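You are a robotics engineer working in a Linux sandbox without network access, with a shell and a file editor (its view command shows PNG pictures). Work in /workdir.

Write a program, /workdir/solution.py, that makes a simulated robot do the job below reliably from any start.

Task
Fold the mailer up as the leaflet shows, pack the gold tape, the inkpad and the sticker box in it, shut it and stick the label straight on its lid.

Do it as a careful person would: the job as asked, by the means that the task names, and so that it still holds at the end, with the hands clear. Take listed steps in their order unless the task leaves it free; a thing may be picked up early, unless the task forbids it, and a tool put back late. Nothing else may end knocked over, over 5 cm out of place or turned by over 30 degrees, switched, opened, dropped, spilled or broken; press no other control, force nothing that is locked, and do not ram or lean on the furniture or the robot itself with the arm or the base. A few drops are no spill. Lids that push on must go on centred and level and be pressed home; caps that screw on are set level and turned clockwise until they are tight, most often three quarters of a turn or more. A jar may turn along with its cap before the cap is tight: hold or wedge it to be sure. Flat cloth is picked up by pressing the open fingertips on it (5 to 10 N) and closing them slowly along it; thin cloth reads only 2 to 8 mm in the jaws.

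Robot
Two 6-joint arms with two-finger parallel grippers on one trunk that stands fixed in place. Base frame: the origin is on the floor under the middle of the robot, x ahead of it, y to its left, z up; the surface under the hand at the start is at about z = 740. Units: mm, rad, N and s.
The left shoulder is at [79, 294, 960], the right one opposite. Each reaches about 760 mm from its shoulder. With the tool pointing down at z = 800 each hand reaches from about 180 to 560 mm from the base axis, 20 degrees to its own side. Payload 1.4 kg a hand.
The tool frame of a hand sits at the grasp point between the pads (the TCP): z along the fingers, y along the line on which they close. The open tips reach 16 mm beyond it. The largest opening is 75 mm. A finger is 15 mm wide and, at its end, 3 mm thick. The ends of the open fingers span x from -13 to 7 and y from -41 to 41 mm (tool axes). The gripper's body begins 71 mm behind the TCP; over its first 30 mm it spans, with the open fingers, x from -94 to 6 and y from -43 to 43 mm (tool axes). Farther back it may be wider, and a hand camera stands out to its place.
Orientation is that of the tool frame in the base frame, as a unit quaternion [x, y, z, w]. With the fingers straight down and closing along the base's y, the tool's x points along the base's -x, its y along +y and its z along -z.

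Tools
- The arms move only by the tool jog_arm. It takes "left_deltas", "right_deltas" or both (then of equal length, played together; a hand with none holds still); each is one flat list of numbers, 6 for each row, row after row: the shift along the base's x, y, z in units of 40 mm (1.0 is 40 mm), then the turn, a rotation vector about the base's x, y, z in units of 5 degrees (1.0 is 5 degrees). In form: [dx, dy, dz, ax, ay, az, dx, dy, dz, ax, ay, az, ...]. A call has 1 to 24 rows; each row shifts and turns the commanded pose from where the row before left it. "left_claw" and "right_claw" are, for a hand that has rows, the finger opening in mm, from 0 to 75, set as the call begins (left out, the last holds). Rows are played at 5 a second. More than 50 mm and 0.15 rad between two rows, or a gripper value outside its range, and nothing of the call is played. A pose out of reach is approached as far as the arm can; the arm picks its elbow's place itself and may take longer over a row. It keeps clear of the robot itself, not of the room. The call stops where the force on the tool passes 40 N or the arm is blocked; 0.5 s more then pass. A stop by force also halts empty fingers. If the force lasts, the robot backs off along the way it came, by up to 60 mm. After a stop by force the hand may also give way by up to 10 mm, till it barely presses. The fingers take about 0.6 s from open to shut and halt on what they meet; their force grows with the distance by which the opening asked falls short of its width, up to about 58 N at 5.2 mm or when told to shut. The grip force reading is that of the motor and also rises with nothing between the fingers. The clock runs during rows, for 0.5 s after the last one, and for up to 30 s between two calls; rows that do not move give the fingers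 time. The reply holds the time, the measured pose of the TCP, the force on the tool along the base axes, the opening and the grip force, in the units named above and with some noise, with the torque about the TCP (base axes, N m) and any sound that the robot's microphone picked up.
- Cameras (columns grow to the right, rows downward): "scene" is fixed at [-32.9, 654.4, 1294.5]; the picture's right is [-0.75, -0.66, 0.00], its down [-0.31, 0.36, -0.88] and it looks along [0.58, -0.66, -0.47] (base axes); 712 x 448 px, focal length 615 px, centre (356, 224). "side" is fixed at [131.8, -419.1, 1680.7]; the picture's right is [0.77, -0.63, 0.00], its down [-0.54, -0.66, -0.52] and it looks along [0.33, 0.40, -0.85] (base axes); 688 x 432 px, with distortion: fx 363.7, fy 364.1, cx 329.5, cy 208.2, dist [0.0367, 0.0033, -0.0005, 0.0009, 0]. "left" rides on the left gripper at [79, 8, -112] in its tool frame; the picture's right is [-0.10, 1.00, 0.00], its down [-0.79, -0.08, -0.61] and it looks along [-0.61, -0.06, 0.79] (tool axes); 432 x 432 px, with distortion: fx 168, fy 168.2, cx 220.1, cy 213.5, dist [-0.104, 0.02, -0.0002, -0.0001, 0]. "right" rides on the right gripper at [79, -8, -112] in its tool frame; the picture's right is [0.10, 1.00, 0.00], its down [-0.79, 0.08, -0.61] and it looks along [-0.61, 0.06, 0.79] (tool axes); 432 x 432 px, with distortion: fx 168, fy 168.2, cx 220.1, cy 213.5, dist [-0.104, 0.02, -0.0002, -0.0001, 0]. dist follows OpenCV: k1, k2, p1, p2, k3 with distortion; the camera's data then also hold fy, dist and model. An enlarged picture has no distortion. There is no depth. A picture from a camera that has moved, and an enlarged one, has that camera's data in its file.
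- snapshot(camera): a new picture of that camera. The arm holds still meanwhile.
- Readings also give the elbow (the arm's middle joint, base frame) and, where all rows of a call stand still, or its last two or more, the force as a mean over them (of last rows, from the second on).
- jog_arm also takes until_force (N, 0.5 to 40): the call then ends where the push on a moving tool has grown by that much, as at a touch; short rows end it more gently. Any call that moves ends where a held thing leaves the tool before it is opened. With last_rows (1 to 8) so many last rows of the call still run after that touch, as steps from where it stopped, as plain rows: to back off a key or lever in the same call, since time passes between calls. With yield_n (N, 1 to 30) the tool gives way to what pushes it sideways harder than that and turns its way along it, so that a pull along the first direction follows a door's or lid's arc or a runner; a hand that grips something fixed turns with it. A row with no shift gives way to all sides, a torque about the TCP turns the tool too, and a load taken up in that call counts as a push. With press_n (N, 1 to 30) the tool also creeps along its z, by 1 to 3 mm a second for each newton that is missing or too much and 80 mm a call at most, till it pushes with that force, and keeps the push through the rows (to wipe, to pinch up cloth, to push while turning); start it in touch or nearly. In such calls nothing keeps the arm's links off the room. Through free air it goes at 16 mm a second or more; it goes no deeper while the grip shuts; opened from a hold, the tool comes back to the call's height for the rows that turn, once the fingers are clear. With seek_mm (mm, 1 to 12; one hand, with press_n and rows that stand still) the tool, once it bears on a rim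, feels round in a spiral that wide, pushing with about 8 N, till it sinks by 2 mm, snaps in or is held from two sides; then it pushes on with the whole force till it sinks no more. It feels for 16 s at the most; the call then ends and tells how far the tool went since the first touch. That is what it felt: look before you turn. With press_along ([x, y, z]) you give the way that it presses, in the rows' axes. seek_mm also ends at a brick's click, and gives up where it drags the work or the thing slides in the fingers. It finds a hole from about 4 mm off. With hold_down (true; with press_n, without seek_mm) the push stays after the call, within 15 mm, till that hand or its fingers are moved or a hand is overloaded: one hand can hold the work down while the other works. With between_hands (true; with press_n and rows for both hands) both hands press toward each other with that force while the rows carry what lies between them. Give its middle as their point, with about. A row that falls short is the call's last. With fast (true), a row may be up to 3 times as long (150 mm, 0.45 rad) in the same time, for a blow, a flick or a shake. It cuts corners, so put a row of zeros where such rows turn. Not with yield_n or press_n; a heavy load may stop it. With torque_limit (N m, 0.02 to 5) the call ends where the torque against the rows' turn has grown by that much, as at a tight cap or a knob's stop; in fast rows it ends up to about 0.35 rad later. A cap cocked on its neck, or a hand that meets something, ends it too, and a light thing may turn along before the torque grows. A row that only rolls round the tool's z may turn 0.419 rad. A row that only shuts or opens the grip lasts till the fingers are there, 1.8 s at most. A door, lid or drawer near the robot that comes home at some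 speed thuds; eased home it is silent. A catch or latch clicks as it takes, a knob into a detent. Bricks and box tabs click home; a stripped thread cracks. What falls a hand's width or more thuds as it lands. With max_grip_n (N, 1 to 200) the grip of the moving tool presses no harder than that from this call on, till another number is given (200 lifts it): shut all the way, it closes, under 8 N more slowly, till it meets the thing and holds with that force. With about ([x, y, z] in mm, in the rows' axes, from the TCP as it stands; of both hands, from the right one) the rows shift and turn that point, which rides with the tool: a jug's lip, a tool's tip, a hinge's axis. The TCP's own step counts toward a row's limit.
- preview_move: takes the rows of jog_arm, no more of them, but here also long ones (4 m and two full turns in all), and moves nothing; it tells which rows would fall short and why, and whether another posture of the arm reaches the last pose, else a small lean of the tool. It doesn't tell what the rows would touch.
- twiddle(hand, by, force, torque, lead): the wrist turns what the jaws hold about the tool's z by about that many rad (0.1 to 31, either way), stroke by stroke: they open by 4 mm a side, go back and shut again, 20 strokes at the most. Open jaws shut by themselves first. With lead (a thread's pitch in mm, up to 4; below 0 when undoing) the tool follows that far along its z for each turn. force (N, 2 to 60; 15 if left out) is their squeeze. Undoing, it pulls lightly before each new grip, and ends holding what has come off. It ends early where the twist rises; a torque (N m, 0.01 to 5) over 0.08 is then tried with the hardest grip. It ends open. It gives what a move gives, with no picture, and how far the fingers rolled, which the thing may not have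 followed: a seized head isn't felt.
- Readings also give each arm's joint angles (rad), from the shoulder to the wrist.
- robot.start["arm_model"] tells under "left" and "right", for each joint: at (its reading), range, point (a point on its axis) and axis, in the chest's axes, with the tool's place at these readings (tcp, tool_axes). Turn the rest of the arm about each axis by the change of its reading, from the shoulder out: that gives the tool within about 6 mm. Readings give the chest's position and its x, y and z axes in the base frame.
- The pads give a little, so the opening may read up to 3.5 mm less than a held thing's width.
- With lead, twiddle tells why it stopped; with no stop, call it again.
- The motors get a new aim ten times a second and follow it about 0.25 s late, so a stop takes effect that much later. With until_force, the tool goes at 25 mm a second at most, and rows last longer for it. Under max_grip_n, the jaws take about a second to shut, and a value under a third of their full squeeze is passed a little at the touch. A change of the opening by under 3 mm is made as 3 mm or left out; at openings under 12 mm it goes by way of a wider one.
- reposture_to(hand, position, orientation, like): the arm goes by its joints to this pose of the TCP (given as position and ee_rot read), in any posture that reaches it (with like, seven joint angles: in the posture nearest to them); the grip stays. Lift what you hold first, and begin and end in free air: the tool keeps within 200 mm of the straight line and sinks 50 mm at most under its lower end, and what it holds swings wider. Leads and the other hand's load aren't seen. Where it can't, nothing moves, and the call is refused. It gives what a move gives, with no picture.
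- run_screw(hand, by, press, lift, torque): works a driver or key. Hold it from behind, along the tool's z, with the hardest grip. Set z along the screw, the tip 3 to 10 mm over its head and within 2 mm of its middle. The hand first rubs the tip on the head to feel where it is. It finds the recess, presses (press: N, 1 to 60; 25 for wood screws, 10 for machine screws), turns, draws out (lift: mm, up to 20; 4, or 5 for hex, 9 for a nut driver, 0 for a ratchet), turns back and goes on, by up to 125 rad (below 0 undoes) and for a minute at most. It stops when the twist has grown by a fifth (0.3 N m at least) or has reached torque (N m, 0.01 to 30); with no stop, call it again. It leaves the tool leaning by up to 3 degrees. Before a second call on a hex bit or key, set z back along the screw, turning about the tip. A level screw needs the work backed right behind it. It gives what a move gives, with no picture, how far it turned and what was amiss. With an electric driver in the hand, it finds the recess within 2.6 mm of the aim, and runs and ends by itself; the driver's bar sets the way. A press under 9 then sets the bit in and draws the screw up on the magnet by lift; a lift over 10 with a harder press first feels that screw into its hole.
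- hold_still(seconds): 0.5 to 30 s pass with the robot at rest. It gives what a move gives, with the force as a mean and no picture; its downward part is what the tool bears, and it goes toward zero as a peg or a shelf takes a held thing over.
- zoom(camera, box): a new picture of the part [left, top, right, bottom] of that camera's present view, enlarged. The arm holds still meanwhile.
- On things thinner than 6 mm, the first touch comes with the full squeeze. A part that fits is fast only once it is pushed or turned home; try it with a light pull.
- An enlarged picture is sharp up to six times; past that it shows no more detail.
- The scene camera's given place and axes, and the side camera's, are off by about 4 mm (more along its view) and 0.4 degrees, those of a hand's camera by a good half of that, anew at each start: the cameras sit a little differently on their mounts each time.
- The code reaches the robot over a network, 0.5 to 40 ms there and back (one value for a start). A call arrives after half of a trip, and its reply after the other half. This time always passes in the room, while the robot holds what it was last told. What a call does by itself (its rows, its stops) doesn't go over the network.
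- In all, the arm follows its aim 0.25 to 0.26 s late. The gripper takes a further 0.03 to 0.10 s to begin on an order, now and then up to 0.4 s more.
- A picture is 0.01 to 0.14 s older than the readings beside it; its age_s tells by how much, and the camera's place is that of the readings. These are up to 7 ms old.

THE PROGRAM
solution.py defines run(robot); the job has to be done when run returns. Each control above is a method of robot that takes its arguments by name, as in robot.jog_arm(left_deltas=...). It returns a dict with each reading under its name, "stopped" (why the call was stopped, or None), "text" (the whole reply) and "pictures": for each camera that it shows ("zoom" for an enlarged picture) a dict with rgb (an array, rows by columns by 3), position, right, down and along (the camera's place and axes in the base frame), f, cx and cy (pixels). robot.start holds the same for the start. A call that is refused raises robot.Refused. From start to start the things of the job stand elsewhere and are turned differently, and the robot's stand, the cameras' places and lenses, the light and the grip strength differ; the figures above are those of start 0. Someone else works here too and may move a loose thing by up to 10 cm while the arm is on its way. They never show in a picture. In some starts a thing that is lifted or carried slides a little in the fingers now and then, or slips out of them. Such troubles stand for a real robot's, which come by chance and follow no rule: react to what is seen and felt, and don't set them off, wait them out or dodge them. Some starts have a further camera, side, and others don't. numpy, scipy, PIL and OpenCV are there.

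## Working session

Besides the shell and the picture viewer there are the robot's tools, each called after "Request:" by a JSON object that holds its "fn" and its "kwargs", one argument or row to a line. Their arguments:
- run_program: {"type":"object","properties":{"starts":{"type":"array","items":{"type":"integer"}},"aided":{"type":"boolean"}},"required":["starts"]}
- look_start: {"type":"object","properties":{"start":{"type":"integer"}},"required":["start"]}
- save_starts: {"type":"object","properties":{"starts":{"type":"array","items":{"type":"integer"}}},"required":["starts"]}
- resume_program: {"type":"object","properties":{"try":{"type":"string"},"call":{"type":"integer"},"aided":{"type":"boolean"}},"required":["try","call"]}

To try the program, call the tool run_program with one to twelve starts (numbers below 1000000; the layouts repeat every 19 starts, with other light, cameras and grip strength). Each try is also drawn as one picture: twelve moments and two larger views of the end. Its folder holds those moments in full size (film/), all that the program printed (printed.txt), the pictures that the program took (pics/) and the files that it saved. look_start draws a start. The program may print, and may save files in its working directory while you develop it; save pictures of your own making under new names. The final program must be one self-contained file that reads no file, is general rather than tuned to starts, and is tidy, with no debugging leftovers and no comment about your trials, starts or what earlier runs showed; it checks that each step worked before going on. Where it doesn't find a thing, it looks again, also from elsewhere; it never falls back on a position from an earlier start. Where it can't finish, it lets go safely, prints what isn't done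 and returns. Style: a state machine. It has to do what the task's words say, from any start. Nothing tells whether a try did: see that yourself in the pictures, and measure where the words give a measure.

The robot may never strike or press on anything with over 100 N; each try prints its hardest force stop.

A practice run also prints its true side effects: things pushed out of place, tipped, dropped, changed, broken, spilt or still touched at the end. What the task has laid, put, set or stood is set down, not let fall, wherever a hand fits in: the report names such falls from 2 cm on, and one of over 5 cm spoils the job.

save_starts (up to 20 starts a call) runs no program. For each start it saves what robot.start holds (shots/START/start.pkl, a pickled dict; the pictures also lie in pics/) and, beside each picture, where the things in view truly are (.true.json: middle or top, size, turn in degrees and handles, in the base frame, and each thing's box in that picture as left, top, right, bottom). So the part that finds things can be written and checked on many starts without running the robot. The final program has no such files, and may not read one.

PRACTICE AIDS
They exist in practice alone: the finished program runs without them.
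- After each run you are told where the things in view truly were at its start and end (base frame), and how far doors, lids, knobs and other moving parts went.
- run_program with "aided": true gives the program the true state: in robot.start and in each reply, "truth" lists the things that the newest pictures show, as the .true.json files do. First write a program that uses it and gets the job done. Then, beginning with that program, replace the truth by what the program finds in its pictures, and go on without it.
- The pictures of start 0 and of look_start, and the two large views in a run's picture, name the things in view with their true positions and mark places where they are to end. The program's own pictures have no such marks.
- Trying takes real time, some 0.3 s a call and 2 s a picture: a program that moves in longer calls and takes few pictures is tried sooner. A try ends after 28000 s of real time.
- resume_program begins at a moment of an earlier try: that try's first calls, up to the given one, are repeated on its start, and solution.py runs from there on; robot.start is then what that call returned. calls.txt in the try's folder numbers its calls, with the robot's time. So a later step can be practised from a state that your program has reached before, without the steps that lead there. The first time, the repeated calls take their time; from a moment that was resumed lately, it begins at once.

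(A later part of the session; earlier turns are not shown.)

```bash
cd /workdir && cat src/a_base.py src/b_arm.py src/c_card.py
```

```text
import re
from collections import Counter, namedtuple
from contextlib import contextmanager, suppress
from functools import lru_cache, partial
from itertools import groupby

import cv2
import numpy as np
from scipy.spatial import ConvexHull
from scipy.spatial.transform import Rotation

X, Y, Z = np.eye(3)
DEG = np.pi / 180


class Trouble(Exception):
    """A step did not work out."""


# ---------------------------------------------------------------- geometry

def vec(*values):
    return np.array(values, float)


def unit(v):
    v = np.asarray(v, float)
    return v / (np.linalg.norm(v, axis=-1, keepdims=True) + 1e-12)


def cross(a, b):
    a, b = np.asarray(a), np.asarray(b)
    return a[..., [1, 2, 0]] * b[..., [2, 0, 1]] - a[..., [2, 0, 1]] * b[..., [1, 2, 0]]


def turn(v):
    """Rotation matrix of a rotation vector."""
    angle = np.sqrt(v[0] ** 2 + v[1] ** 2 + v[2] ** 2)
    if angle < 1e-12:
        return np.eye(3)
    x, y, z = v[0] / angle, v[1] / angle, v[2] / angle
    k = np.array([[0, -z, y], [z, 0, -x], [-y, x, 0]])
    return np.eye(3) + np.sin(angle) * k + (1 - np.cos(angle)) * (k @ k)


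def turn_of(m):
    """Rotation vector of a rotation matrix."""
    v = vec(m[2, 1] - m[1, 2], m[0, 2] - m[2, 0], m[1, 0] - m[0, 1]) / 2
    sine, cosine = np.linalg.norm(v), (m[0, 0] + m[1, 1] + m[2, 2] - 1) / 2
    if cosine < -0.9:
        return Rotation.from_matrix(m[:3, :3]).as_rotvec()
    return v * (np.arctan2(sine, cosine) / sine if sine > 1e-9 else 1.0)


def frame(place=(0, 0, 0), axes=None):
    t = np.eye(4)
    t[:3, 3] = place
    if axes is not None:
        t[:3, :3] = axes
    return t


def inverse(t):
    return frame(-t[:3, :3].T @ t[:3, 3], t[:3, :3].T)


def carry(t, points):
    return np.asarray(points, float) @ t[:3, :3].T + t[:3, 3]


def about(point, v):
    """The motion that turns by the rotation vector v round a point."""
    m = turn(v)
    return frame(point - m @ point, m)


def nudge(six):
    """A small motion given as a shift in mm and a turn in mrad."""
    return frame(six[:3], turn(six[3:] / 1000))


def shifted(t, by):
    return frame(t[:3, 3] + by, t[:3, :3])


def blend(a, b, share):
    spin = turn_of(b[:3, :3] @ a[:3, :3].T)
    return frame(a[:3, 3] + share * (b[:3, 3] - a[:3, 3]), turn(share * spin) @ a[:3, :3])


def gap(a, b):
    """Distance and angle between two frames."""
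    return np.linalg.norm(b[:3, 3] - a[:3, 3]), np.linalg.norm(turn_of(b[:3, :3] @ a[:3, :3].T))


def wrapped(angle, period=2 * np.pi):
    return (angle + period / 2) % period - period / 2


def heading(t):
    return np.arctan2(t[1, 0], t[0, 0])


def twist_columns(t, at):
    """How a point and the axes with it move per mm and mrad of a nudge of frame t."""
    axes = t[:3, :3]
    out = np.zeros((6, 6))
    out[:3, :3] = axes
    out[:3, 3:] = cross(axes.T, at - t[:3, 3]).T / 1000
    out[3:, 3:] = axes / 1000
    return out


class Belief:
    """One Gaussian estimate of all that the pictures calibrate, kept in named blocks."""

    def __init__(self):
        self.mean, self.cov, self.blocks = np.zeros(0), np.zeros((0, 0)), {}

    def __getitem__(self, name):
        return self.mean[self.blocks[name]]

    def reset(self, name, mean, spread):
        mean = np.atleast_1d(np.array(mean, float))
        if name not in self.blocks:
            self.blocks[name] = slice(len(self.mean), len(self.mean) + len(mean))
            self.mean = np.pad(self.mean, (0, len(mean)))
            self.cov = np.pad(self.cov, (0, len(mean)))
        block = self.blocks[name]
        self.mean[block] = mean
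        self.cov[block, :] = self.cov[:, block] = 0
        self.loosen(name, spread)

    def loosen(self, name, spread):
        block = self.blocks[name]
        self.cov[block, block] += np.diag(np.ones(block.stop - block.start) * np.square(spread))

    def learn(self, slopes, misses, noise):
        """Takes in measurements that differ from the estimate by misses."""
        shared = self.cov @ slopes.T
        gain = shared @ np.linalg.inv(slopes @ shared + np.eye(len(misses)) * np.square(noise))
        self.mean = self.mean + gain @ misses
        self.cov = self.cov - (gain @ shared.T + shared @ gain.T) / 2

    def spread(self, name):
        return np.sqrt(np.diag(self.cov)[self.blocks[name]])


# ---------------------------------------------------------------- the robot

TIP = 16.0                      # hand frames in this program sit at the fingertips
JOINTS = [0, 1, 3, 4, 5, 6]
MID_POSTURE = vec(0.6, 0.7, 1.3, 0.8, 1.57, 0.4)
STIFFNESS = vec(80, 80, 80, 10, 10, 10)         # N m per rad
DOWN = np.diag([-1.0, 1.0, -1.0])


def hull(*levels):
    """Planes and corners of a convex solid made of rectangles (z, x0, x1, y0, y1)."""
    corners = vec(*[(x, y, z) for z, x0, x1, y0, y1 in levels for x in (x0, x1) for y in (y0, y1)])
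    return np.unique(ConvexHull(corners).equations.round(6), axis=0), corners


FINGER = [hull((0, -6.5, 6, 0, 2.2), (-28, -33, 6.5, 0, 7.5)),
          hull((-28, -33, 6.5, 0, 7.5), (-54, -60, 6.5, 0, 18)),
          hull((-54, -60, 6.5, 0, 18), (-71, -94, 6.5, 0, 24), (-87, -94, 6.5, 0, 24))]
BODY = [hull((-85, -94, 6, -43, 43), (-112, -94, 6, -43, 43)),
        hull((-112, -96, -12, -33, 33), (-215, -78, -12, -33, 33)),
        hull((-106, 64, 104, -24, 24), (-150, 64, 104, -24, 24)),
        hull((-128, -12, 70, -14, 14), (-148, -12, 70, -14, 14))]


class Arm:
    """Kinematics of one arm, its errors as calibrated so far, and what it was last told."""

    def __init__(self, name, start, belief):
        model = start["arm_model"][name]
        chest = frame(start["chest position"], Rotation.from_matrix(np.transpose(start["chest axes"])).as_matrix())
        self.name, self.side, self.belief = name, (1 if name == "left" else -1), belief
        self.zero = vec(*model["at"])[JOINTS]
        self.limits = vec(*model["range"])[JOINTS]
        self.limits[2, 0] = 0.55                                # a straighter elbow is unsteady
        self.points = carry(chest, vec(*model["point"])[JOINTS])
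        self.axes = unit(vec(*model["axis"])[JOINTS]) @ chest[:3, :3].T
        self.tool = chest @ frame(model["tcp"], Rotation.from_matrix(np.transpose(model["tool_axes"])).as_matrix())
        self.mount = frame(-TIP * Z) @ inverse(self.tool) @ camera_frame(start["pictures"][name])
        self.q, self.aim, self.sent = self.zero.copy(), self.zero.copy(), self.zero.copy()
        self.way = np.zeros(6)                                  # how each joint last turned
        self.drag = np.tile(vec(8, 20, 16, 11, 13, 12) / 1000, (2, 1))  # lag by friction, down and up
        self.lean = np.zeros(6)                                 # which way each command leads
        self.push, self.force = np.zeros(3), np.zeros(3)
        self.claw = self.width = start[name + "_grip_width"]
        self.cargo = []                                         # what the hand carries, as solids in its frame
        self.adrift = False                                     # the robot's own aim is not known exactly
        belief.reset(name + " zero", [0, 5, 2, 0, 0, 0], [6, 10, 10, 47, 28, 28])
        belief.reset(name + " gain", np.zeros(6), [1.5, 1.5, 3, 5, 2.5, 1.5])
        belief.reset(name + " sag", [0, 0.64, 0.25, 7.5, 13, 0], [0.01, 0.3, 0.5, 2.7, 2, 0.01])
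        belief.reset(name + " play", [3, 1.45, 0.5, 1.05, 1.2, 1.1], [0.4, 0.4, 0.1, 0.2, 0.1, 0.1])
        belief.reset(name + " foot", [0, 0, -2, 0, -17, 0], [25, 25, 25, 3, 8, 4])
        belief.reset(name + " lens", np.zeros(6), [2, 2, 2.6, 4, 4, 4])
        home = self.solve(frame([340, self.points[0, 1], 840], DOWN), self.zero)
        tcp = carry(self.linkage(home + self.error(home, 0))[0], -TIP * Z)
        belief.learn(self.sway(home, np.zeros(6), tcp)[:3], self.chain(home)[0][:3, 3] - tcp, 1.8)

    def chain(self, q):
        """The TCP frame, joint axes and joint points as the robot itself reckons them."""
        t, axes, points = np.eye(4), np.empty((6, 3)), np.empty((6, 3))
        for i in range(6):
            axes[i], points[i] = t[:3, :3] @ self.axes[i], t[:3, :3] @ self.points[i] + t[:3, 3]
            t = t @ about(self.points[i], self.axes[i] * (q[i] - self.zero[i]))
        return t @ self.tool, axes, points

    def load(self, q):
        """Rough torque of the arm's own weight on each joint."""
        t, axes, points = self.chain(q)
        centres = vec(points[0], points[1:3].mean(0), points[2:4].mean(0), points[3], points[5],
                      carry(t, [-35, 0, -90]))
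        weights = vec(0, 15, 10, 4.5, 4, 7)[:, None]
        moments = np.cumsum((centres * weights)[::-1], 0)[::-1] - points * np.cumsum(weights[::-1], 0)[::-1]
        return (cross(moments, -Z) * axes).sum(1) / 1000

    def error(self, q, way):
        b, n = self.belief, self.name
        return (b[n + " zero"] + b[n + " gain"] * (q - MID_POSTURE) + b[n + " sag"] * self.load(q)
                - b[n + " play"] * way) / 1000

    def linkage(self, angles):
        """Fingertip frame, axes and points for the angles that the links truly have."""
        foot = frame(self.points[0]) @ nudge(self.belief[self.name + " foot"]) @ frame(-self.points[0])
        t, axes, points = self.chain(angles)
        return foot @ t @ frame(TIP * Z), axes @ foot[:3, :3].T, carry(foot, points)

    def sway(self, q, way, point):
        """How a point riding on the hand shifts and turns with each number of the belief."""
        blocks, out = self.belief.blocks, np.zeros((6, len(self.belief.mean)))
        _, axes, points = self.linkage(q + self.error(q, way))
        joints = np.vstack([cross(axes, point - points).T, axes.T]) / 1000
        for block, factor in (("zero", 1), ("gain", q - MID_POSTURE), ("sag", self.load(q)), ("play", -way)):
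            out[:, blocks[self.name + " " + block]] = joints * factor
        out[:, blocks[self.name + " foot"]] = twist_columns(frame(self.points[0]), point)
        return out

    def hand(self):
        """Where the fingertips truly are."""
        return self.linkage(self.q + self.error(self.q, self.way))[0]

    def goal(self):
        """Where the fingertips were last told to be."""
        return self.linkage(self.aim + self.error(self.aim, 0))[0]

    def solve(self, target, seed=None):
        """Joint readings that bring the fingertips to a frame, or None."""
        if seed is None:
            wrist = carry(target, [-44, 0, -185]) - self.points[0]
            swing = -self.side * np.arctan2(wrist[1], wrist[0])
            seed = vec(swing, 0.6, 1.4, 0.8, 1.57, wrapped(self.side * turn_of(target[:3, :3] @ DOWN)[2] + swing))
        angles = seed + self.error(seed, 0)
        for _ in range(14):
            t, axes, points = self.linkage(angles)
            miss = np.r_[target[:3, 3] - t[:3, 3], 200 * turn_of(target[:3, :3] @ t[:3, :3].T)]
            if abs(miss).max() < 0.03:
                q = angles - self.error(angles - self.error(angles, 0), 0)
                return q if self.room(q) > 0.04 else None
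            j = np.vstack([cross(axes, t[:3, 3] - points).T, 200 * axes.T])
            step = np.linalg.solve(j.T @ j + 4 * np.eye(6), j.T @ miss)
            angles = angles + step * min(1, 0.5 / abs(step).max())
            angles = np.clip(angles, self.limits[:, 0] - 0.1, self.limits[:, 1] + 0.1)
        return None

    def room(self, q):
        """How far the nearest joint is from its end."""
        return min((q - self.limits[:, 0]).min(), (self.limits[:, 1] - q).min())

    @staticmethod
    def solids(t, width):
        """The hand's convex parts at frame t, each as (frame, planes, corners)."""
        parts = [(t, *solid) for solid in BODY]
        for side in (1, -1):
            finger = t @ frame(side * width / 2 * Y, np.diag([1.0, side, 1.0]))
            parts += [(finger, *solid) for solid in FINGER]
        return parts

    def read(self, reply):
        q = vec(*reply[self.name + "_joint angles"])[JOINTS]
        moved = abs(q - self.q) > 0.003
        pushed = abs(self.sent - q) > 0.4 * self.drag.mean(0)
        self.way = np.where(moved, np.sign(np.where(pushed, self.sent - q, q - self.q)), self.way)
        self.q, self.width = q, reply[self.name + "_grip_width"]
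        self.force = vec(*reply.get(self.name + "_mean force", reply[self.name + "_wrist_force"]))

    def lead(self, way):
        """The extra command that overcomes each joint's friction."""
        return np.where(way > 0, self.drag[1], self.drag[0]) * way

    def levers(self, q):
        t, axes, points = self.chain(q)
        return cross(axes, carry(t, TIP * Z) - points)

    def strain(self, q, push):
        """The extra command that makes the fingertips push with a force."""
        return self.levers(q) @ push / 1000 / STIFFNESS if push.any() else np.zeros(6)

    def force_for(self, shift):
        """The force that the soft joints build up over a shift of the fingertips."""
        levers = self.levers(self.aim)
        return np.linalg.solve(levers.T @ (levers / STIFFNESS[:, None]) / 1000, shift)


def camera_frame(picture):
    axes = np.transpose([picture["right"], picture["down"], picture["along"]])
    return frame(picture["position"], Rotation.from_matrix(axes).as_matrix())


class Rig:
    """Moves the fingertips of one or both arms along paths given in the true base frame."""

    def __init__(self, robot, belief):
        self.robot, self.belief = robot, belief
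        self.left, self.right = (Arm(name, robot.start, belief) for name in ("left", "right"))
        self.arms, self.clicks = (self.left, self.right), 0

    def other(self, arm):
        return self.right if arm is self.left else self.left

    def send(self, orders, claws=None, **options):
        """Plays rows of joint commands, given per arm."""
        claws = claws or {}
        count = max(len(rows) for rows in orders.values())
        tracks = {arm: [arm.sent, *np.clip([*rows, *[rows[-1]] * (count - len(rows))], *(arm.limits + [0.03, -0.03]).T)]
                  for arm, rows in orders.items()}
        steps = {arm: [] for arm in tracks}
        for k in range(count):
            gaps = [gap(arm.chain(t[k])[0], arm.chain(t[k + 1])[0]) for arm, t in tracks.items()]
            pieces = int(max(max(d / 47, a / 0.142) for d, a in gaps)) + 1
            for arm, t in tracks.items():
                steps[arm] += [t[k] + (t[k + 1] - t[k]) * (i + 1) / pieces for i in range(pieces)]
        call = dict(options)
        for arm, rows in steps.items():
            deltas, before = [], arm.chain(arm.sent)[0]
            for q in rows[:24]:
                after = arm.chain(q)[0]
                deltas += list((after[:3, 3] - before[:3, 3]) / 40)
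                deltas += list(turn_of(after[:3, :3] @ before[:3, :3].T) / (5 * DEG))
                before, arm.sent = after, q
            call[arm.name + "_deltas"] = [float(d) for d in deltas]
            if claws.get(arm, arm.claw) != arm.claw:
                call[arm.name + "_claw"] = arm.claw = float(claws[arm])
        reply, played = self.hear(self.robot.jog_arm(**call)), 24
        if reply["stopped"] or "out of reach" in reply["text"]:
            steps = {arm: steps.get(arm, [arm.sent]) for arm in self.arms}
            for arm in self.arms:
                arm.sent, arm.adrift = arm.q.copy(), True
            if "left the tool" not in reply["text"]:             # card that gives way in the jaws reads like that, too
                for arm in self.arms:
                    arm.aim, arm.push, arm.lean = arm.q.copy(), np.zeros(3), np.zeros(6)
                raise Trouble("a move was stopped: %s" % (reply["stopped"] or "out of reach"))
            row = re.search(r"row (\d+)", reply["stopped"])
            played = int(row.group(1)) if row else 24
            self.send({arm: rows[min(played, len(rows)) - 1:] for arm, rows in steps.items()})
        elif len(rows) > played:
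            self.send({arm: rows[played:] for arm, rows in steps.items()})

    def anchor(self, arm):
        """In free air, gives the robot an aim anew after it has lost it by a stop."""
        t = arm.chain(arm.sent)[0]
        with suppress(self.robot.Refused):
            self.hear(self.robot.reposture_to(hand=arm.name, position=t[:3, 3].tolist(), like=np.insert(arm.sent, 2, 0).tolist(),
                                              orientation=Rotation.from_matrix(t[:3, :3]).as_quat().tolist()))
            arm.adrift = False

    def hear(self, reply):
        for arm in self.arms:
            arm.read(reply)
        self.clicks += "click" in reply["text"]
        return reply

    def trace(self, paths, speed, ease=True):
        """Joint readings, row by row, along straight lines through each arm's frames."""
        rows = {arm: [arm.aim] for arm in paths}
        before = {arm: arm.goal() for arm in paths}
        for k in range(max(len(path) for path in paths.values())):
            after = {arm: path[min(k, len(path) - 1)] for arm, path in paths.items()}
            gaps = [gap(before[arm], after[arm]) for arm in paths]
            count = int(max(max(d / (speed / 5), a / min(0.13, speed / 600)) for d, a in gaps) + 0.99) or 1
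            for arm in paths:
                for i in range(count):
                    q = arm.solve(blend(before[arm], after[arm], (i + 1) / count), rows[arm][-1])
                    if q is None:
                        raise Trouble("the %s hand cannot reach %s" % (arm.name, after[arm][:3, 3].round()))
                    rows[arm].append(q)
            before = after
        step = max(max(d, 150 * a) for d, a in gaps) / count
        while ease and step > 3.5:
            step *= 0.4
            for qs in rows.values():
                qs.insert(-1, 0.4 * qs[-2] + 0.6 * qs[-1])
        return rows

    def play(self, rows, claws=None, rest=0, pushes=None, **options):
        """Runs joint rows with the lead that friction and play call for, easing into the given pushes."""
        orders = {}
        for arm, qs in rows.items():
            orders[arm], push = [], np.asarray((pushes or {}).get(arm, arm.push), float)
            push = np.linspace(arm.push, push, len(qs)) if push.ndim == 1 else push
            for k in range(1, len(qs)):
                arm.lean = np.clip(arm.lean + (qs[k] - qs[k - 1]) / 0.0005, -1, 1)
                slack = arm.lean * self.belief[arm.name + " play"] / 1000
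                strain = arm.strain(qs[k], push[k])
                orders[arm].append(qs[k] + arm.lead(arm.lean) + slack + strain)
            orders[arm] += orders[arm][-1:] * rest
            arm.aim, arm.push = qs[-1], push[-1]
        self.send(orders, claws, **options)

    def move(self, arm, *path, speed=120, claw=None, rest=0, push=None, **options):
        self.play(self.trace({arm: path}, speed), None if claw is None else {arm: claw}, rest,
                  None if push is None else {arm: push}, **options)

    def glide(self, arm, steps, speed=50, claw=None, rest=0, **options):
        """Goes through pairs of a frame and the push to exert there, without a halt."""
        rows, pushes, start = [arm.aim], [arm.push], arm.aim
        for target, push in steps:
            part = self.trace({arm: [target]}, speed, False)[arm][1:]
            pushes += list(np.linspace(pushes[-1], push, len(part) + 1)[1:])
            rows += part
            arm.aim = rows[-1]
        arm.aim = start
        self.play({arm: rows}, None if claw is None else {arm: claw}, rest, {arm: np.array(pushes)}, **options)

    def move_both(self, paths, speed=120, claws=None, rest=0, pushes=None):
        self.play(self.trace(paths, speed), claws, rest, pushes)

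    def press(self, arm, push, rows=3, rest=0):
        """Changes the push of fingertips that already touch something."""
        arm.lean = np.zeros(6)
        self.play({arm: [arm.aim] * (rows + 1)}, None, rest, {arm: push})

    def strive(self, arm, limit, within=1.5, tries=4):
        """Pushes harder, up to a limit, till the fingertips are where they were told to be."""
        for _ in range(tries):
            miss = arm.goal()[:3, 3] - arm.hand()[:3, 3]
            if np.linalg.norm(miss) < within:
                return True
            push = arm.push + arm.force_for(miss)
            self.play({arm: [arm.aim] * 3}, None, 1, {arm: push * min(1, limit / np.linalg.norm(push))})
        return False

    def grip(self, arm, width, rows=3, **options):
        self.send({arm: [arm.sent] * rows}, {arm: width}, **options)

    def learn_drag(self, arm):
        """After a move through free air, notes how far each joint has stayed behind."""
        lag = arm.sent - arm.q
        for j in np.flatnonzero(abs(arm.lean) == 1):
            up = int(arm.lean[j] > 0)
            seen = np.clip(lag[j] if up else -lag[j], 0.6 * arm.drag[up, j], 1.8 * arm.drag[up, j])
            arm.drag[up, j] += 0.2 * (seen - arm.drag[up, j])

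    def settle(self, *arms, within=0.8, tries=4):
        """In free air, creeps on till the fingertips are where they were told to be."""
        for _ in range(tries):
            orders = {}
            for arm in arms:
                distance, angle = gap(arm.hand(), arm.goal())
                if distance < within and angle < 0.02:
                    continue
                miss = arm.aim - arm.q + arm.way * self.belief[arm.name + " play"] / 1000
                way = np.sign(miss)
                onward = way * (arm.sent - arm.q) > 0.5 * arm.drag.mean(0)
                order = np.where(onward, arm.sent + miss, arm.q + miss + 0.85 * arm.lead(way))
                order = np.clip(order, arm.aim - 1.5 * arm.drag[0] - 0.004, arm.aim + 1.5 * arm.drag[1] + 0.004)
                orders[arm] = [np.where(abs(miss) > 0.0008, order, arm.sent)] * 2
            if not orders:
                return
            self.send(orders)


# ---------------------------------------------------------------- the mailer
# Its frame lies on the board under the middle of its floor: x toward the lid, y to the left.
# The floor and the back wall are both reckoned as hinged to the board, along the crease that they share.

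CARD = 3.0


def mirrored(half):
    return half + [(x, -y) for x, y in half[::-1] if y]


class Panel:
    """A stiff piece of the blank, hinged to its parent; its outline is that of the flat blank."""

    def __init__(self, name, parent, pivot, axis, outline):
        self.name, self.parent = name, parent
        self.pivot, self.axis = vec(*pivot, CARD / 2), vec(*axis)
        self.outline = vec(*outline)
        if cv2.contourArea(self.outline.astype("f4"), True) < 0:
            self.outline = self.outline[::-1]
        self.corner = self.outline.min(0) - 2
        self.mask = np.zeros((2 * (self.outline.max(0) + 2 - self.corner)).astype(int)[::-1], np.uint8)
        cv2.fillPoly(self.mask, [np.round(2 * (self.outline - self.corner)).astype(np.int32)], 1)

    def covers(self, points):
        cell = np.clip(np.round(2 * (points[:, :2] - self.corner)), 0, vec(*self.mask.shape[::-1]) - 1).astype(int)
        return self.mask[cell[:, 1], cell[:, 0]] > 0


def blank():
    notch = [(-91.3, 0), (-92.1, 4.2), (-94.5, 7.8), (-98.1, 10.2), (-102.3, 11)]
    flap = [(202.3, 74.5), (227, 74.5), (234.6, 72.7), (240.8, 68.2), (245, 62), (247, 54.5)]
    ear = [(54.5, 87.4), (54.5, 130.5), (58.5, 134.7), (85, 134.7), (98.6, 109), (100.4, 87.4)]
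    wing = [(105, 79.4), (108, 90.5), (117.8, 102.3), (133, 113.4), (147.5, 121.1), (181.2, 121.1), (195.4, 79.4)]
    panels = [Panel("floor", None, (51.5, 0), Y, mirrored([(-51.5, 90.9), (51.5, 90.9)])),
              Panel("front", "floor", (-51.5, 0), Y, mirrored(notch + [(-102.3, 87.4), (-51.5, 87.4)])),
              Panel("back", None, (51.5, 0), -Y, mirrored([(51.5, 87.4), (102.3, 87.4)])),
              Panel("lid", "back", (102.3, 0), -Y, mirrored([(102.3, 79.4), (202.3, 79.4)])),
              Panel("flap", "lid", (202.3, 0), -Y, mirrored(flap))]
    for side, s in (("left ", 1), ("right ", -1)):
        for name, parent, outline in (
                ("front ear", "front", [(-x, y) for x, y in ear]),
                ("back ear", "back", ear),
                ("wing", "lid", wing),
                ("outer", "floor", [(-51.5, 90.9), (-53, 97), (-53, 141.9), (53, 141.9), (53, 97), (51.5, 90.9)]),
                ("top", side + "outer", [(-48.5, 141.9), (-48.5, 148.5), (48.5, 148.5), (48.5, 141.9)]),
                ("inner", side + "top", [(-48.5, 148.5), (-45.8, 197.5), (45.8, 197.5), (48.5, 148.5)])):
            panels.append(Panel(side + name, parent, (0, s * outline[0][1]), s * X, [(x, s * y) for x, y in outline]))
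    return {panel.name: panel for panel in panels}


PANELS = blank()
HINGES = list(PANELS)


def rim_of(panel):
    """Points along a panel's outline, their outward normals, and which lie on a cut edge."""
    points, normals = [], []
    for a, b in zip(panel.outline, np.roll(panel.outline, -1, 0)):
        length = np.linalg.norm(b - a)
        if length > 7:
            along = (b - a) / length
            for s in np.linspace(2.5, length - 2.5, max(2, int(length / 3.5))):
                points.append([*(a + s * along), CARD / 2])
                normals.append([along[1], -along[0], 0])
    points, normals = vec(*points), vec(*normals)
    kin = [p for p in PANELS.values() if p.parent == panel.name or p.name == (panel.parent or "floor")]
    kin += [PANELS["back"]] * (panel.name == "floor")
    cut = ~np.any([p.covers(points + 0.8 * normals) for p in kin], 0)
    return points, normals, cut


def loop_of(panel):
    """A panel's outline in short pieces."""
    corners = np.c_[panel.outline, np.full(len(panel.outline), CARD / 2)]
    return np.vstack([np.linspace(a, b, int(np.linalg.norm(b - a) / 25) + 1, False)
                      for a, b in zip(corners, np.roll(corners, -1, 0))])


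RIMS = {name: rim_of(panel) for name, panel in PANELS.items()}
LOOPS = {name: loop_of(panel) for name, panel in PANELS.items()}
LOOP_ENDS = np.cumsum([len(loop) for loop in LOOPS.values()])[:-1]


def panel_frames(base, angles):
    """For each panel, the motion from the flat blank to where it is at these hinge angles."""
    frames = {None: base}
    for name in HINGES:
        panel = PANELS[name]
        frames[name] = frames[panel.parent] @ about(panel.pivot, panel.axis * angles.get(name, 0) * DEG)
    return frames


def card_depth(frames, eye, rays, skip=None):
    """How far each ray runs, in its own lengths, till it meets a panel."""
    depth = np.full(len(rays), np.inf)
    for k, (name, panel) in enumerate(PANELS.items()):
        start, ways = carry(inverse(frames[name]), eye), rays @ frames[name][:3, :3]
        reach = (CARD / 2 - start[2]) / np.where(abs(ways[:, 2]) < 1e-9, 1e-9, ways[:, 2])
        hit = (reach > 0) & (reach < depth) & panel.covers(start + reach[:, None] * ways)
        if skip is not None:
            hit &= skip != k
        depth[hit] = reach[hit]
    return depth
```

```bash
cd /workdir && cat src/d_sight.py
```

```text
# ---------------------------------------------------------------- sight

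class View:
    """A picture, with the camera and the arms as they stood when it was taken."""

    def __init__(self, rig, camera, picture):
        self.rig, self.belief, self.camera = rig, rig.belief, camera
        self.rgb = np.asarray(picture["rgb"]).astype(np.float32)
        self.size = vec(*self.rgb.shape[1::-1])
        self.focal = vec(picture["f"], picture.get("fy", picture["f"]))
        self.centre = vec(picture["cx"], picture["cy"]) - 0.5
        self.dist = vec(*picture["dist"]) if picture.get("dist") is not None else np.zeros(5)
        self.given = camera_frame(picture)
        self.arm = next((arm for arm in rig.arms if arm.name == camera), None)
        if camera + " lens" not in self.belief.blocks:
            self.belief.reset(camera + " lens", np.zeros(6), [3, 3, 6, 5, 5, 5])
        self.take_up()

    def take_up(self):
        """Notes how the arms stand. Each picture has a small error of its own."""
        self.postures = {arm: (arm.q.copy(), arm.way.copy(), arm.width) for arm in self.rig.arms}
        self.belief.reset(self.camera + " shake", np.zeros(6), [0.3, 0.3, 0.3, 1.5, 1.5, 1.5] if self.arm else 0.2)
        self.update()

    def update(self):
        """Places the camera by the present belief."""
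        carrier = self.given
        if self.arm:
            q, way, _ = self.postures[self.arm]
            carrier = self.arm.linkage(q + self.arm.error(q, way))[0] @ nudge(self.belief[self.camera + " shake"]) @ self.arm.mount
        else:
            carrier = carrier @ nudge(self.belief[self.camera + " shake"])
        self.frame = carrier @ nudge(self.belief[self.camera + " lens"])
        self.eye = self.frame[:3, 3]

    def sway(self):
        """How the camera shifts and turns with each number of the belief."""
        blocks, out = self.belief.blocks, np.zeros((6, len(self.belief.mean)))
        if self.arm:
            out = self.arm.sway(*self.postures[self.arm][:2], self.eye)
        out[:, blocks[self.camera + " lens"]] = twist_columns(self.frame, self.eye)
        out[:, blocks[self.camera + " shake"]] = twist_columns(self.frame @ inverse(self.arm.mount) if self.arm else self.frame, self.eye)
        return out

    def project(self, points):
        local = (np.asarray(points, float) - self.eye) @ self.frame[:3, :3]
        flat = np.clip(local[..., :2] / np.maximum(local[..., 2:], 1e-3), -8, 8)
        x, y = flat[..., 0], flat[..., 1]
        r = x * x + y * y
        k1, k2, p1, p2, k3 = self.dist
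        grow = np.maximum(1 + r * (k1 + r * (k2 + r * k3)), 0.6)
        bent = np.stack([x * grow + 2 * p1 * x * y + p2 * (r + 2 * x * x),
                         y * grow + p1 * (r + 2 * y * y) + 2 * p2 * x * y], -1)
        return np.clip(self.centre + self.focal * bent, -9999, 9999)

    def rays(self, pixels):
        bent = (np.asarray(pixels, float).reshape(-1, 1, 2) - self.centre) / self.focal
        flat = cv2.undistortPoints(bent, np.eye(3), self.dist).reshape(-1, 2)
        return unit(np.c_[flat, np.ones(len(flat))]) @ self.frame[:3, :3].T

    def on_level(self, pixels, height):
        rays = self.rays(pixels)
        return self.eye + rays * ((height - self.eye[2]) / np.minimum(rays[:, 2:], -1e-3))

    def shows(self, pixels, margin=3):
        return ((pixels >= margin) & (pixels <= self.size - 1 - margin)).all(-1)

    def sample(self, pixels, image=None):
        grid = np.asarray(pixels, np.float32)
        return cv2.remap(self.rgb if image is None else image, grid[..., 0], grid[..., 1], cv2.INTER_LINEAR,
                         borderMode=cv2.BORDER_REPLICATE)

    def hidden(self, points, margin=3.0):
        """Which points an arm hides."""
        hidden, rays = np.zeros(len(points), bool), points - self.eye
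        for arm, (q, way, width) in self.postures.items():
            hand, _, joints = arm.linkage(q + arm.error(q, way))
            for k, (t, planes, _) in enumerate(arm.solids(hand, width)):
                if arm is self.arm and k in (2, 3):
                    continue
                height = planes[:, :3] @ carry(inverse(t), self.eye) + planes[:, 3] - margin
                rate = rays @ (t[:3, :3] @ planes[:, :3].T) + 1e-9
                reach = -height / rate
                enter = np.maximum(np.where(rate < 0, reach, 0).max(1), 0)
                hidden |= enter < np.minimum(np.where(rate > 0, reach, 1).min(1), 1)
            for a, b in zip(joints[:4], joints[1:5]):
                for ball in np.linspace(a, b, int(np.linalg.norm(b - a) / 35) + 2) - self.eye:
                    share = np.clip(rays @ ball / (rays * rays).sum(1), 0, 1)
                    hidden |= np.linalg.norm(share[:, None] * rays - ball, axis=1) < 55
        return hidden

    def gradient(self, points, normals):
        """Change of each point's pixel along its normal as the point moves."""
        pixels = self.project(points)
        return np.stack([((self.project(points + 0.1 * axis) - pixels) * normals).sum(1) * 10 for axis in (X, Y, Z)], 1)

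    def find_fingers(self):
        """Learns how the hand's camera sits on its mount from where it sees the open fingertips."""
        hand, steps = self.arm.hand(), np.arange(-8, 8.01, 0.1)
        slopes, misses = np.zeros((4, len(self.belief.mean))), []
        for side in (1, -1):
            tip = carry(hand, [6, side * (self.arm.width / 2 + 1.9), 0])
            up = unit(cross(self.eye - tip, hand[:3, 1]))
            across = unit(cross(self.eye - tip, up))
            patch = self.sample(self.project(tip - steps[:, None, None] * up + steps[:, None] * across))[..., 2]
            dark = patch < (np.percentile(patch[-20:], 10) + np.percentile(patch[:40], 30)) / 2
            row = np.argmax(dark.sum(1) > 14)
            if not 10 < row < 140 or not 18 < dark[row + 10].sum() < 45:
                return False
            for way, miss in ((up, -steps[row]), (across, steps[dark[row + 5]].mean())):
                slopes[len(misses), self.belief.blocks[self.camera + " lens"]] = -way @ twist_columns(self.frame, tip)[:3]
                misses.append(miss)
        self.belief.learn(slopes, vec(*misses), 0.25)
        self.update()
        return misses


def is_pink(rgb, shaded=False, glare=True):
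    """Which pixels have the card's colour. In the shade over the board it is dark and bluish, in the sun almost white."""
    r, g, b = np.moveaxis(np.log(rgb + 8), -1, 0)
    depth = np.clip((245 - rgb[..., 1]) / 65, -0.15, 1) if glare else 1
    return (r - g > 0.08 * depth) & (r + b - 2 * g > 0.13 * depth) & (r - b > (-0.35 if shaded else -0.06)) & (
        rgb[..., 0] > (28 if shaded else 55))


class Mailer:
    """Where the mailer is and how far each crease is bent, kept up to date from pictures."""

    def __init__(self, belief, board):
        self.belief, self.board = belief, board
        belief.reset("place", np.zeros(3), 100)
        belief.reset("level", np.zeros(3), 0.05)
        for name in HINGES:
            self.expect(name, 0, 0.05)

    def expect(self, name, angle, spread):
        self.belief.reset(name, angle, spread)

    def angle(self, name):
        return float(self.belief[name][0])

    def angles(self):
        return {name: self.angle(name) for name in HINGES}

    @contextmanager
    def supposing(self, values):
        """For planning ahead: some angles, or the place, are other than now."""
        mean = self.belief.mean.copy()
        for name, value in values.items():
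            self.belief[name][:] = value
        try:
            yield
        finally:
            self.belief.mean = mean

    @property
    def frame(self):
        (x, y, spin), (z, roll, pitch) = self.belief["place"], self.belief["level"]
        return frame([x, y, self.board + z], turn(Z * spin * DEG) @ turn(vec(roll, pitch, 0) * DEG))

    def frames(self):
        return panel_frames(self.frame, self.angles())

    def edges(self, view, frames):
        """Outline points that this view should show against something other than card."""
        owners, points, outward, tangents = [], [], [], []
        for k, (name, (rim, normals, cut)) in enumerate(RIMS.items()):
            t = frames[name]
            sight = unit(carry(inverse(t), view.eye) - rim)
            along = cross(Z, normals)
            across = unit(cross(along, sight))
            across *= np.sign((across * normals).sum(1))[:, None]
            local = rim + CARD / 2 * np.where(cut[:, None], np.sign(sight[:, 2:]) * Z, across)
            keep = abs(sight[:, 2]) > 0.15
            owners.append(np.full(keep.sum(), k))
            points.append(carry(t, local[keep]))
            outward.append(across[keep] @ t[:3, :3].T)
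            tangents.append(along[keep] @ t[:3, :3].T)
        owners, points, outward, tangents = map(np.concatenate, (owners, points, outward, tangents))
        distance = np.linalg.norm(points - view.eye, axis=1)
        pixel = (distance / view.focal[0])[:, None]
        good = view.shows(view.project(points), 5) & ~view.hidden(points)
        for inset in (0, 2):
            good &= card_depth(frames, view.eye, unit(points - inset * pixel * outward - view.eye), owners) > distance - 3
        clear = np.ones(len(points), bool)
        for reach in (1.5, 4):
            clear &= np.isinf(card_depth(frames, view.eye, unit(points + reach * pixel * outward - view.eye), owners))
        good &= clear
        return owners[good], points[good], outward[good], tangents[good]

    def slopes(self, view, frames, owners, points, normals):
        """Change of each point's pixel along its normal with each number of the belief."""
        gradient = view.gradient(points, normals)
        slopes = -np.c_[gradient, cross(points - view.eye, gradient)] @ view.sway()
        blocks, base = self.belief.blocks, frames[None]
        moment = cross(points - base[:3, 3], gradient) * DEG
        slopes[:, blocks["place"]] = np.c_[gradient[:, :2], moment[:, 2]]
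        slopes[:, blocks["level"]] = np.c_[gradient[:, 2], moment @ base[:3, :2]]
        for k, name in enumerate(PANELS):
            mine = owners == k
            while name and mine.any():
                panel, t = PANELS[name], frames[name]
                swing = cross(t[:3, :3] @ panel.axis, points[mine] - carry(t, panel.pivot))
                slopes[mine, blocks[name].start] = (swing * gradient[mine]).sum(1) * DEG
                name = panel.parent
        return slopes

    def search(self, views, rounds=6, count=60):
        """Roughly finds the place and angles, of those in doubt, at which the card best covers the pink in some views."""
        belief, random = self.belief, np.random.default_rng(0)
        numbers = np.concatenate([np.r_[belief.blocks[name]] for name in ["place"] + HINGES])
        fine = vec(2.5, 2.5, 1.5, *[4] * len(HINGES))
        spread = np.sqrt(np.diag(belief.cov))[numbers]
        numbers, fine, spread = (values[spread > fine] for values in (numbers, fine, spread))
        if not len(numbers):
            return
        votes = [np.select([is_pink(view.rgb, glare=False), is_pink(view.rgb), view.rgb.max(2) > 75], [1, 0.4, -1]) for view in views]
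        votes = [cv2.resize(vote, None, fx=1 / 3, fy=1 / 3, interpolation=cv2.INTER_AREA) for vote in votes]
        prior = belief.mean[numbers]

        def merit(guess):
            belief.mean[numbers] = guess
            frames = self.frames()
            points = np.vstack([carry(frames[name], LOOPS[name]) for name in HINGES])
            total = -(((guess - prior) / spread) ** 2).sum() / 2
            for view, vote in zip(views, votes):
                cover = np.zeros(vote.shape, np.uint8)
                for loop in np.split(((view.project(points) - 1) / 3 * 8).astype(np.int32), LOOP_ENDS):
                    cv2.fillPoly(cover, [loop], 1, shift=3)
                total += vote[cover > 0].sum() / 8
            return total

        guesses = prior + spread * random.standard_normal((2 * count, len(prior)))
        for _ in range(rounds):
            best = guesses[np.argsort([-merit(guess) for guess in guesses])[:count // 6]]
            guesses = best.mean(0) + (best.std(0) + fine / 4) * random.standard_normal((count, len(prior)))
            guesses[:2] = best[0], best.mean(0)
        belief.mean[numbers] = best[:4].mean(0)
        belief.cov[numbers] = belief.cov[:, numbers] = 0
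        belief.cov[numbers, numbers] = fine ** 2

    def misses(self, view, pink, shrink):
        """Where a view shows the card's outline: slopes, offsets and scatter of the points found, and the count sought."""
        frames = self.frames()
        owners, points, outward, tangents = self.edges(view, frames)
        if len(points) < 8:
            return np.zeros((0, len(self.belief.mean))), np.zeros(0), np.zeros(0), [0]
        pixels = view.project(points)
        normals = unit((view.project(points + tangents) - pixels)[:, ::-1] * [1, -1])
        normals *= np.sign(((view.project(points + outward) - pixels) * normals).sum(1))[:, None]
        slopes = self.slopes(view, frames, owners, points, normals)
        doubt = np.sqrt(((slopes @ self.belief.cov) * slopes).sum(1))
        reach = np.clip(2.5 * doubt, 0, 36) * shrink + 3
        offsets, found = find_edges(view, pink, pixels, normals, reach)
        view.marks = pixels, offsets, found  #DEV
        return slopes[found], offsets[found], np.maximum(0.7, (reach - 3) / 5)[found], [len(points)]

    def match(self, views):
        """Fits the model to the card's outline in some views. Gives the share of the outline that then agrees."""
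        belief = self.belief
        prior, stiffness = belief.mean.copy(), np.linalg.inv(belief.cov)
        pinks = [is_pink(cv2.GaussianBlur(view.rgb, (0, 0), 0.6), True).astype(np.float32) for view in views]
        for shrink in (1, 0.8, 0.6, 0.4, 0.25, 0.12, 0, 0):
            a, b, scale, sought = map(np.concatenate, zip(*[self.misses(*pair, shrink) for pair in zip(views, pinks)]))
            step = np.zeros(len(prior))
            for _ in range(6):
                weights = 1 / (scale ** 2 + (b - a @ step) ** 2) / 4
                curvature = stiffness + a.T @ (a * weights[:, None])
                step = np.linalg.solve(curvature, a.T @ (weights * b) + stiffness @ (prior - belief.mean))
            belief.mean = belief.mean + step
            for view in views:
                view.update()
        belief.cov = np.linalg.inv(curvature)
        belief.cov = (belief.cov + belief.cov.T) / 2
        return (abs(b - a @ step) < 1.5).sum() / (sought.sum() + 10)

    def track(self, views, slid):
        """Follows the mailer from where it was thought to be, searching wider while the fit is poor."""
        belief, fits = self.belief, []
        mean, cov = belief.mean, belief.cov
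        for wider, enough in ((0, 0.7), (1, 0.7), (2.5, 0.35), (5.5, 0)):
            belief.mean, belief.cov = mean.copy(), cov.copy()
            belief.loosen("place", vec(1, 1, 0.5) * (slid + 12 * wider))
            belief.reset("level", np.zeros(3), vec(0.5, 0.4, 0.4) * (0.1 if self.angle("back") < 20 else 1))
            for name in HINGES:
                belief.loosen(name, 3 + 8 * (wider % 5) if self.angle(name) > 8 else min(slid / 4, 0.8))
            for view in views:
                view.update()
            self.search(views)
            fits.append((self.match(views) - 0.03 * min(wider, 3), belief.mean, belief.cov))
            if max(fit[0] for fit in fits) > enough:
                break
        share, belief.mean, belief.cov = max(fits, key=lambda fit: fit[0])
        return share

    def gauge(self, views, hinge, low, high):
        """The angle, of a range, at which a panel's cut edge lies on a grey line that runs beside pink. Also how well."""
        pinks = [np.clip(np.log(cv2.GaussianBlur(view.rgb, (0, 0), 0.8) + 8) @ vec(1, -1, 0), 0.1, 0.5).astype(np.float32)
                 for view in views]
        rim, normals, cut = RIMS[hinge]
        angles, merits = np.arange(low, high + 1, 2.0), []
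        for angle in angles:
            frames = panel_frames(self.frame, {**self.angles(), hinge: angle})
            points, outward = carry(frames[hinge], rim[cut]), normals[cut] @ frames[hinge][:3, :3].T
            marks = []
            for view, pink in zip(views, pinks):
                sight, pixels = unit(points - view.eye), view.project(points)
                seen = ((sight * outward).sum(1) < -0.3) & view.shows(pixels) & ~view.hidden(points)
                seen &= card_depth(frames, view.eye, sight, HINGES.index(hinge)) > np.linalg.norm(points - view.eye, axis=1) - 3
                across = unit(cross(cross(frames[hinge][:3, 2], outward), sight))
                line = view.sample(view.project(points[:, None] + across[:, None] * vec(-3.5, -0.7, 0, 0.7, 3.5)[:, None]), pink)
                marks += list((0.3 * line[:, [0, 4]].min(1) + 0.7 * line[:, [0, 4]].max(1) - line[:, 1:4].mean(1))[seen])
            merits.append(sum(marks) / (len(marks) + 6))
        merits = np.convolve(merits, [0.25, 0.5, 0.25], "same")
        self.merits = merits  #DEV
        return angles[np.argmax(merits)], merits.max()


def find_edges(view, pink, pixels, normals, reach):
    """For each pixel, how far along its normal the pink ends, and whether it does within reach."""
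    steps = np.arange(-reach.max() - 3, reach.max() + 3.01, 0.5)
    line = pixels[:, None] + normals[:, None] * steps[:, None]
    sums = np.cumsum(view.sample(line, pink), 1)
    drop = 2 * sums[:, 6:-6] - sums[:, :-12] - sums[:, 12:]
    steps = steps[6:-6] + 0.25
    drop[(abs(steps) > reach[:, None]) | ~view.shows(line[:, 6:-6])] = 0
    best = np.argmax(drop - 1.5 * abs(steps) / reach[:, None], 1)
    found = drop[np.arange(len(best)), best] > 4
    fine = np.arange(-2.5, 2.51, 0.25)
    colours = view.sample(pixels[:, None] + normals[:, None] * (steps[best][:, None] + fine)[..., None])
    change = unit(colours[:, -1] - colours[:, 0])
    darker = colours[:, 0, 0] - colours[:, -1, 0] > 0.25 * colours[:, 0, 0]
    change[darker] = -X
    rate = np.maximum((np.diff(colours, axis=1) * change[:, None]).sum(2), 0) ** 2
    return steps[best] + rate @ (fine[1:] - 0.125) / (rate.sum(1) + 1e-6), found


def tints(rgb):
    """Masks of the colours that the things on the table have."""
    r, g, b = np.moveaxis(np.log(rgb + 8), -1, 0)
    red, blue, bright = r - g, b - g, rgb.max(-1) > 45
    return {"pink": is_pink(rgb) & (blue < 0.3), "blue": (red < -0.1) & (blue > 0.17) & (blue > -0.7 * red) & bright,
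            "wood": (blue < -0.17) & (blue > -0.52) & (red > 0) & bright, "gold": (blue < -0.52) & (red < -0.5 * blue) & bright,
            "mint": (red < -0.045) & (blue < -0.5 * red) & bright, "purple": (red > 0.1) & (blue > 0.33),
            "white": (np.hypot(red, blue) < 0.13) & (rgb[..., 1] > 135), "black": rgb.max(-1) < 80}


def oblong(length, width):
    return vec((1, 1), (-1, 1), (-1, -1), (1, -1)) * [length / 2, width / 2]


class Figure:
    """A flat thing, known by its outline and by the colours that speak for or against it."""

    def __init__(self, outlines, height, period, pitch, **votes):
        self.outlines, self.height, self.period, self.pitch, self.votes = outlines, height, period, pitch, votes
        self.radius = np.linalg.norm(np.vstack(outlines), axis=1).max()

    def scores(self, view, centre, cells, pitch, yaws):
        """For each turn and each place of a grid, how clearly a view shows the thing's silhouette against its surround."""
        smear, halo = (centre - view.eye)[:2] / (view.eye - centre)[2] * self.height / 2, int(1.3 * self.radius ** 0.5 / pitch) + 1
        edge = int((self.radius + np.linalg.norm(smear)) / pitch) + halo + 1
        steps = pitch * np.arange(-cells - edge, cells + edge + 1)
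        points = centre + steps[:, None, None] * Y + steps[:, None] * X
        pixels, masks = view.project(points), tints(cv2.GaussianBlur(view.rgb, (0, 0), 0.7))
        seen = view.shows(pixels) & ~view.hidden(points.reshape(-1, 3)).reshape(len(steps), -1)
        chart = view.sample(pixels, sum(np.float32(weight) * masks[name] for name, weight in self.votes.items())) * seen
        scores = []
        for yaw in yaws:
            stencil = np.zeros((8 * edge + 4,) * 2, np.uint8)
            for outline in self.outlines:
                corners = outline @ turn(yaw * DEG * Z)[:2, :2].T
                corners = 4 * (np.vstack([corners - smear, corners + smear]) / pitch + edge) + 1.5
                cv2.fillConvexPoly(stencil, cv2.convexHull((8 * corners).round().astype(np.int32)), 255, shift=3)
            stencil = cv2.resize(stencil, None, fx=0.25, fy=0.25, interpolation=cv2.INTER_AREA).astype(np.float32)
            surround = cv2.dilate(stencil, cv2.getStructuringElement(cv2.MORPH_ELLIPSE, (2 * halo + 1,) * 2)) - stencil
            scores.append(cv2.matchTemplate(chart, stencil / stencil.sum() - surround / surround.sum(), cv2.TM_CCORR) / 2)
        return np.array(scores)

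    def find(self, views, centre, reach, yaw=0, turned=180):
        """The thing's frame, at the height of a centre and within reach of that, and how well it fits there."""
        centre, turned = vec(*centre), min(turned, self.period / 2)
        for pitch in (max(3 * self.pitch, reach / 80), self.pitch):
            cells, step = int(reach / pitch) + 1, pitch / self.radius / DEG
            yaws = yaw + np.linspace(-turned, turned, 2 * int(turned / step / 1.5 + 0.9) + 1)
            scores = np.mean([self.scores(view, centre, cells, pitch, yaws) for view in views], 0)
            best = np.unravel_index(np.argmax(scores), scores.shape)
            near = np.argwhere(scores >= scores.max() - 0.15 * pitch / self.radius)
            k, row, column = near[(abs(near - best) < 5).all(1)].mean(0)
            centre, yaw = centre + pitch * vec(column - cells, row - cells, 0), np.interp(k, range(len(yaws)), yaws)
            reach, turned = 3 * pitch, min(turned, 3 * step)
        return frame(centre, turn(yaw * DEG * Z)), scores.max()


BOARD_TOP, LABEL_TOP = 752.0, 827.0
CIRCLE = 20 * np.c_[np.cos(np.arange(0, 6.28, 0.3)), np.sin(np.arange(0, 6.28, 0.3))]
FIGURES = {"board": Figure([oblong(370, 800)], 0, 180, 2.5, blue=1, pink=0.5, wood=-1),
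           "blank": Figure([panel.outline for panel in PANELS.values()], 0, 360, 2.5, pink=1, blue=-1, wood=-1),
           "label": Figure([oblong(56, 85)], 0, 180, 0.6, white=1, blue=-0.5, wood=-0.5, black=-0.5),
           "gold tape": Figure([CIRCLE], 16, 0, 1, gold=1.3, wood=0.2, blue=-0.5, pink=-0.5),
           "inkpad": Figure([oblong(34, 34)], 8, 90, 0.7, purple=1.4, blue=-1, pink=-0.5, wood=-1),
           "sticker box": Figure([oblong(44, 44)], 16, 90, 0.8, mint=1.2, white=0.1, blue=-1, pink=-0.4, wood=-1)}
```

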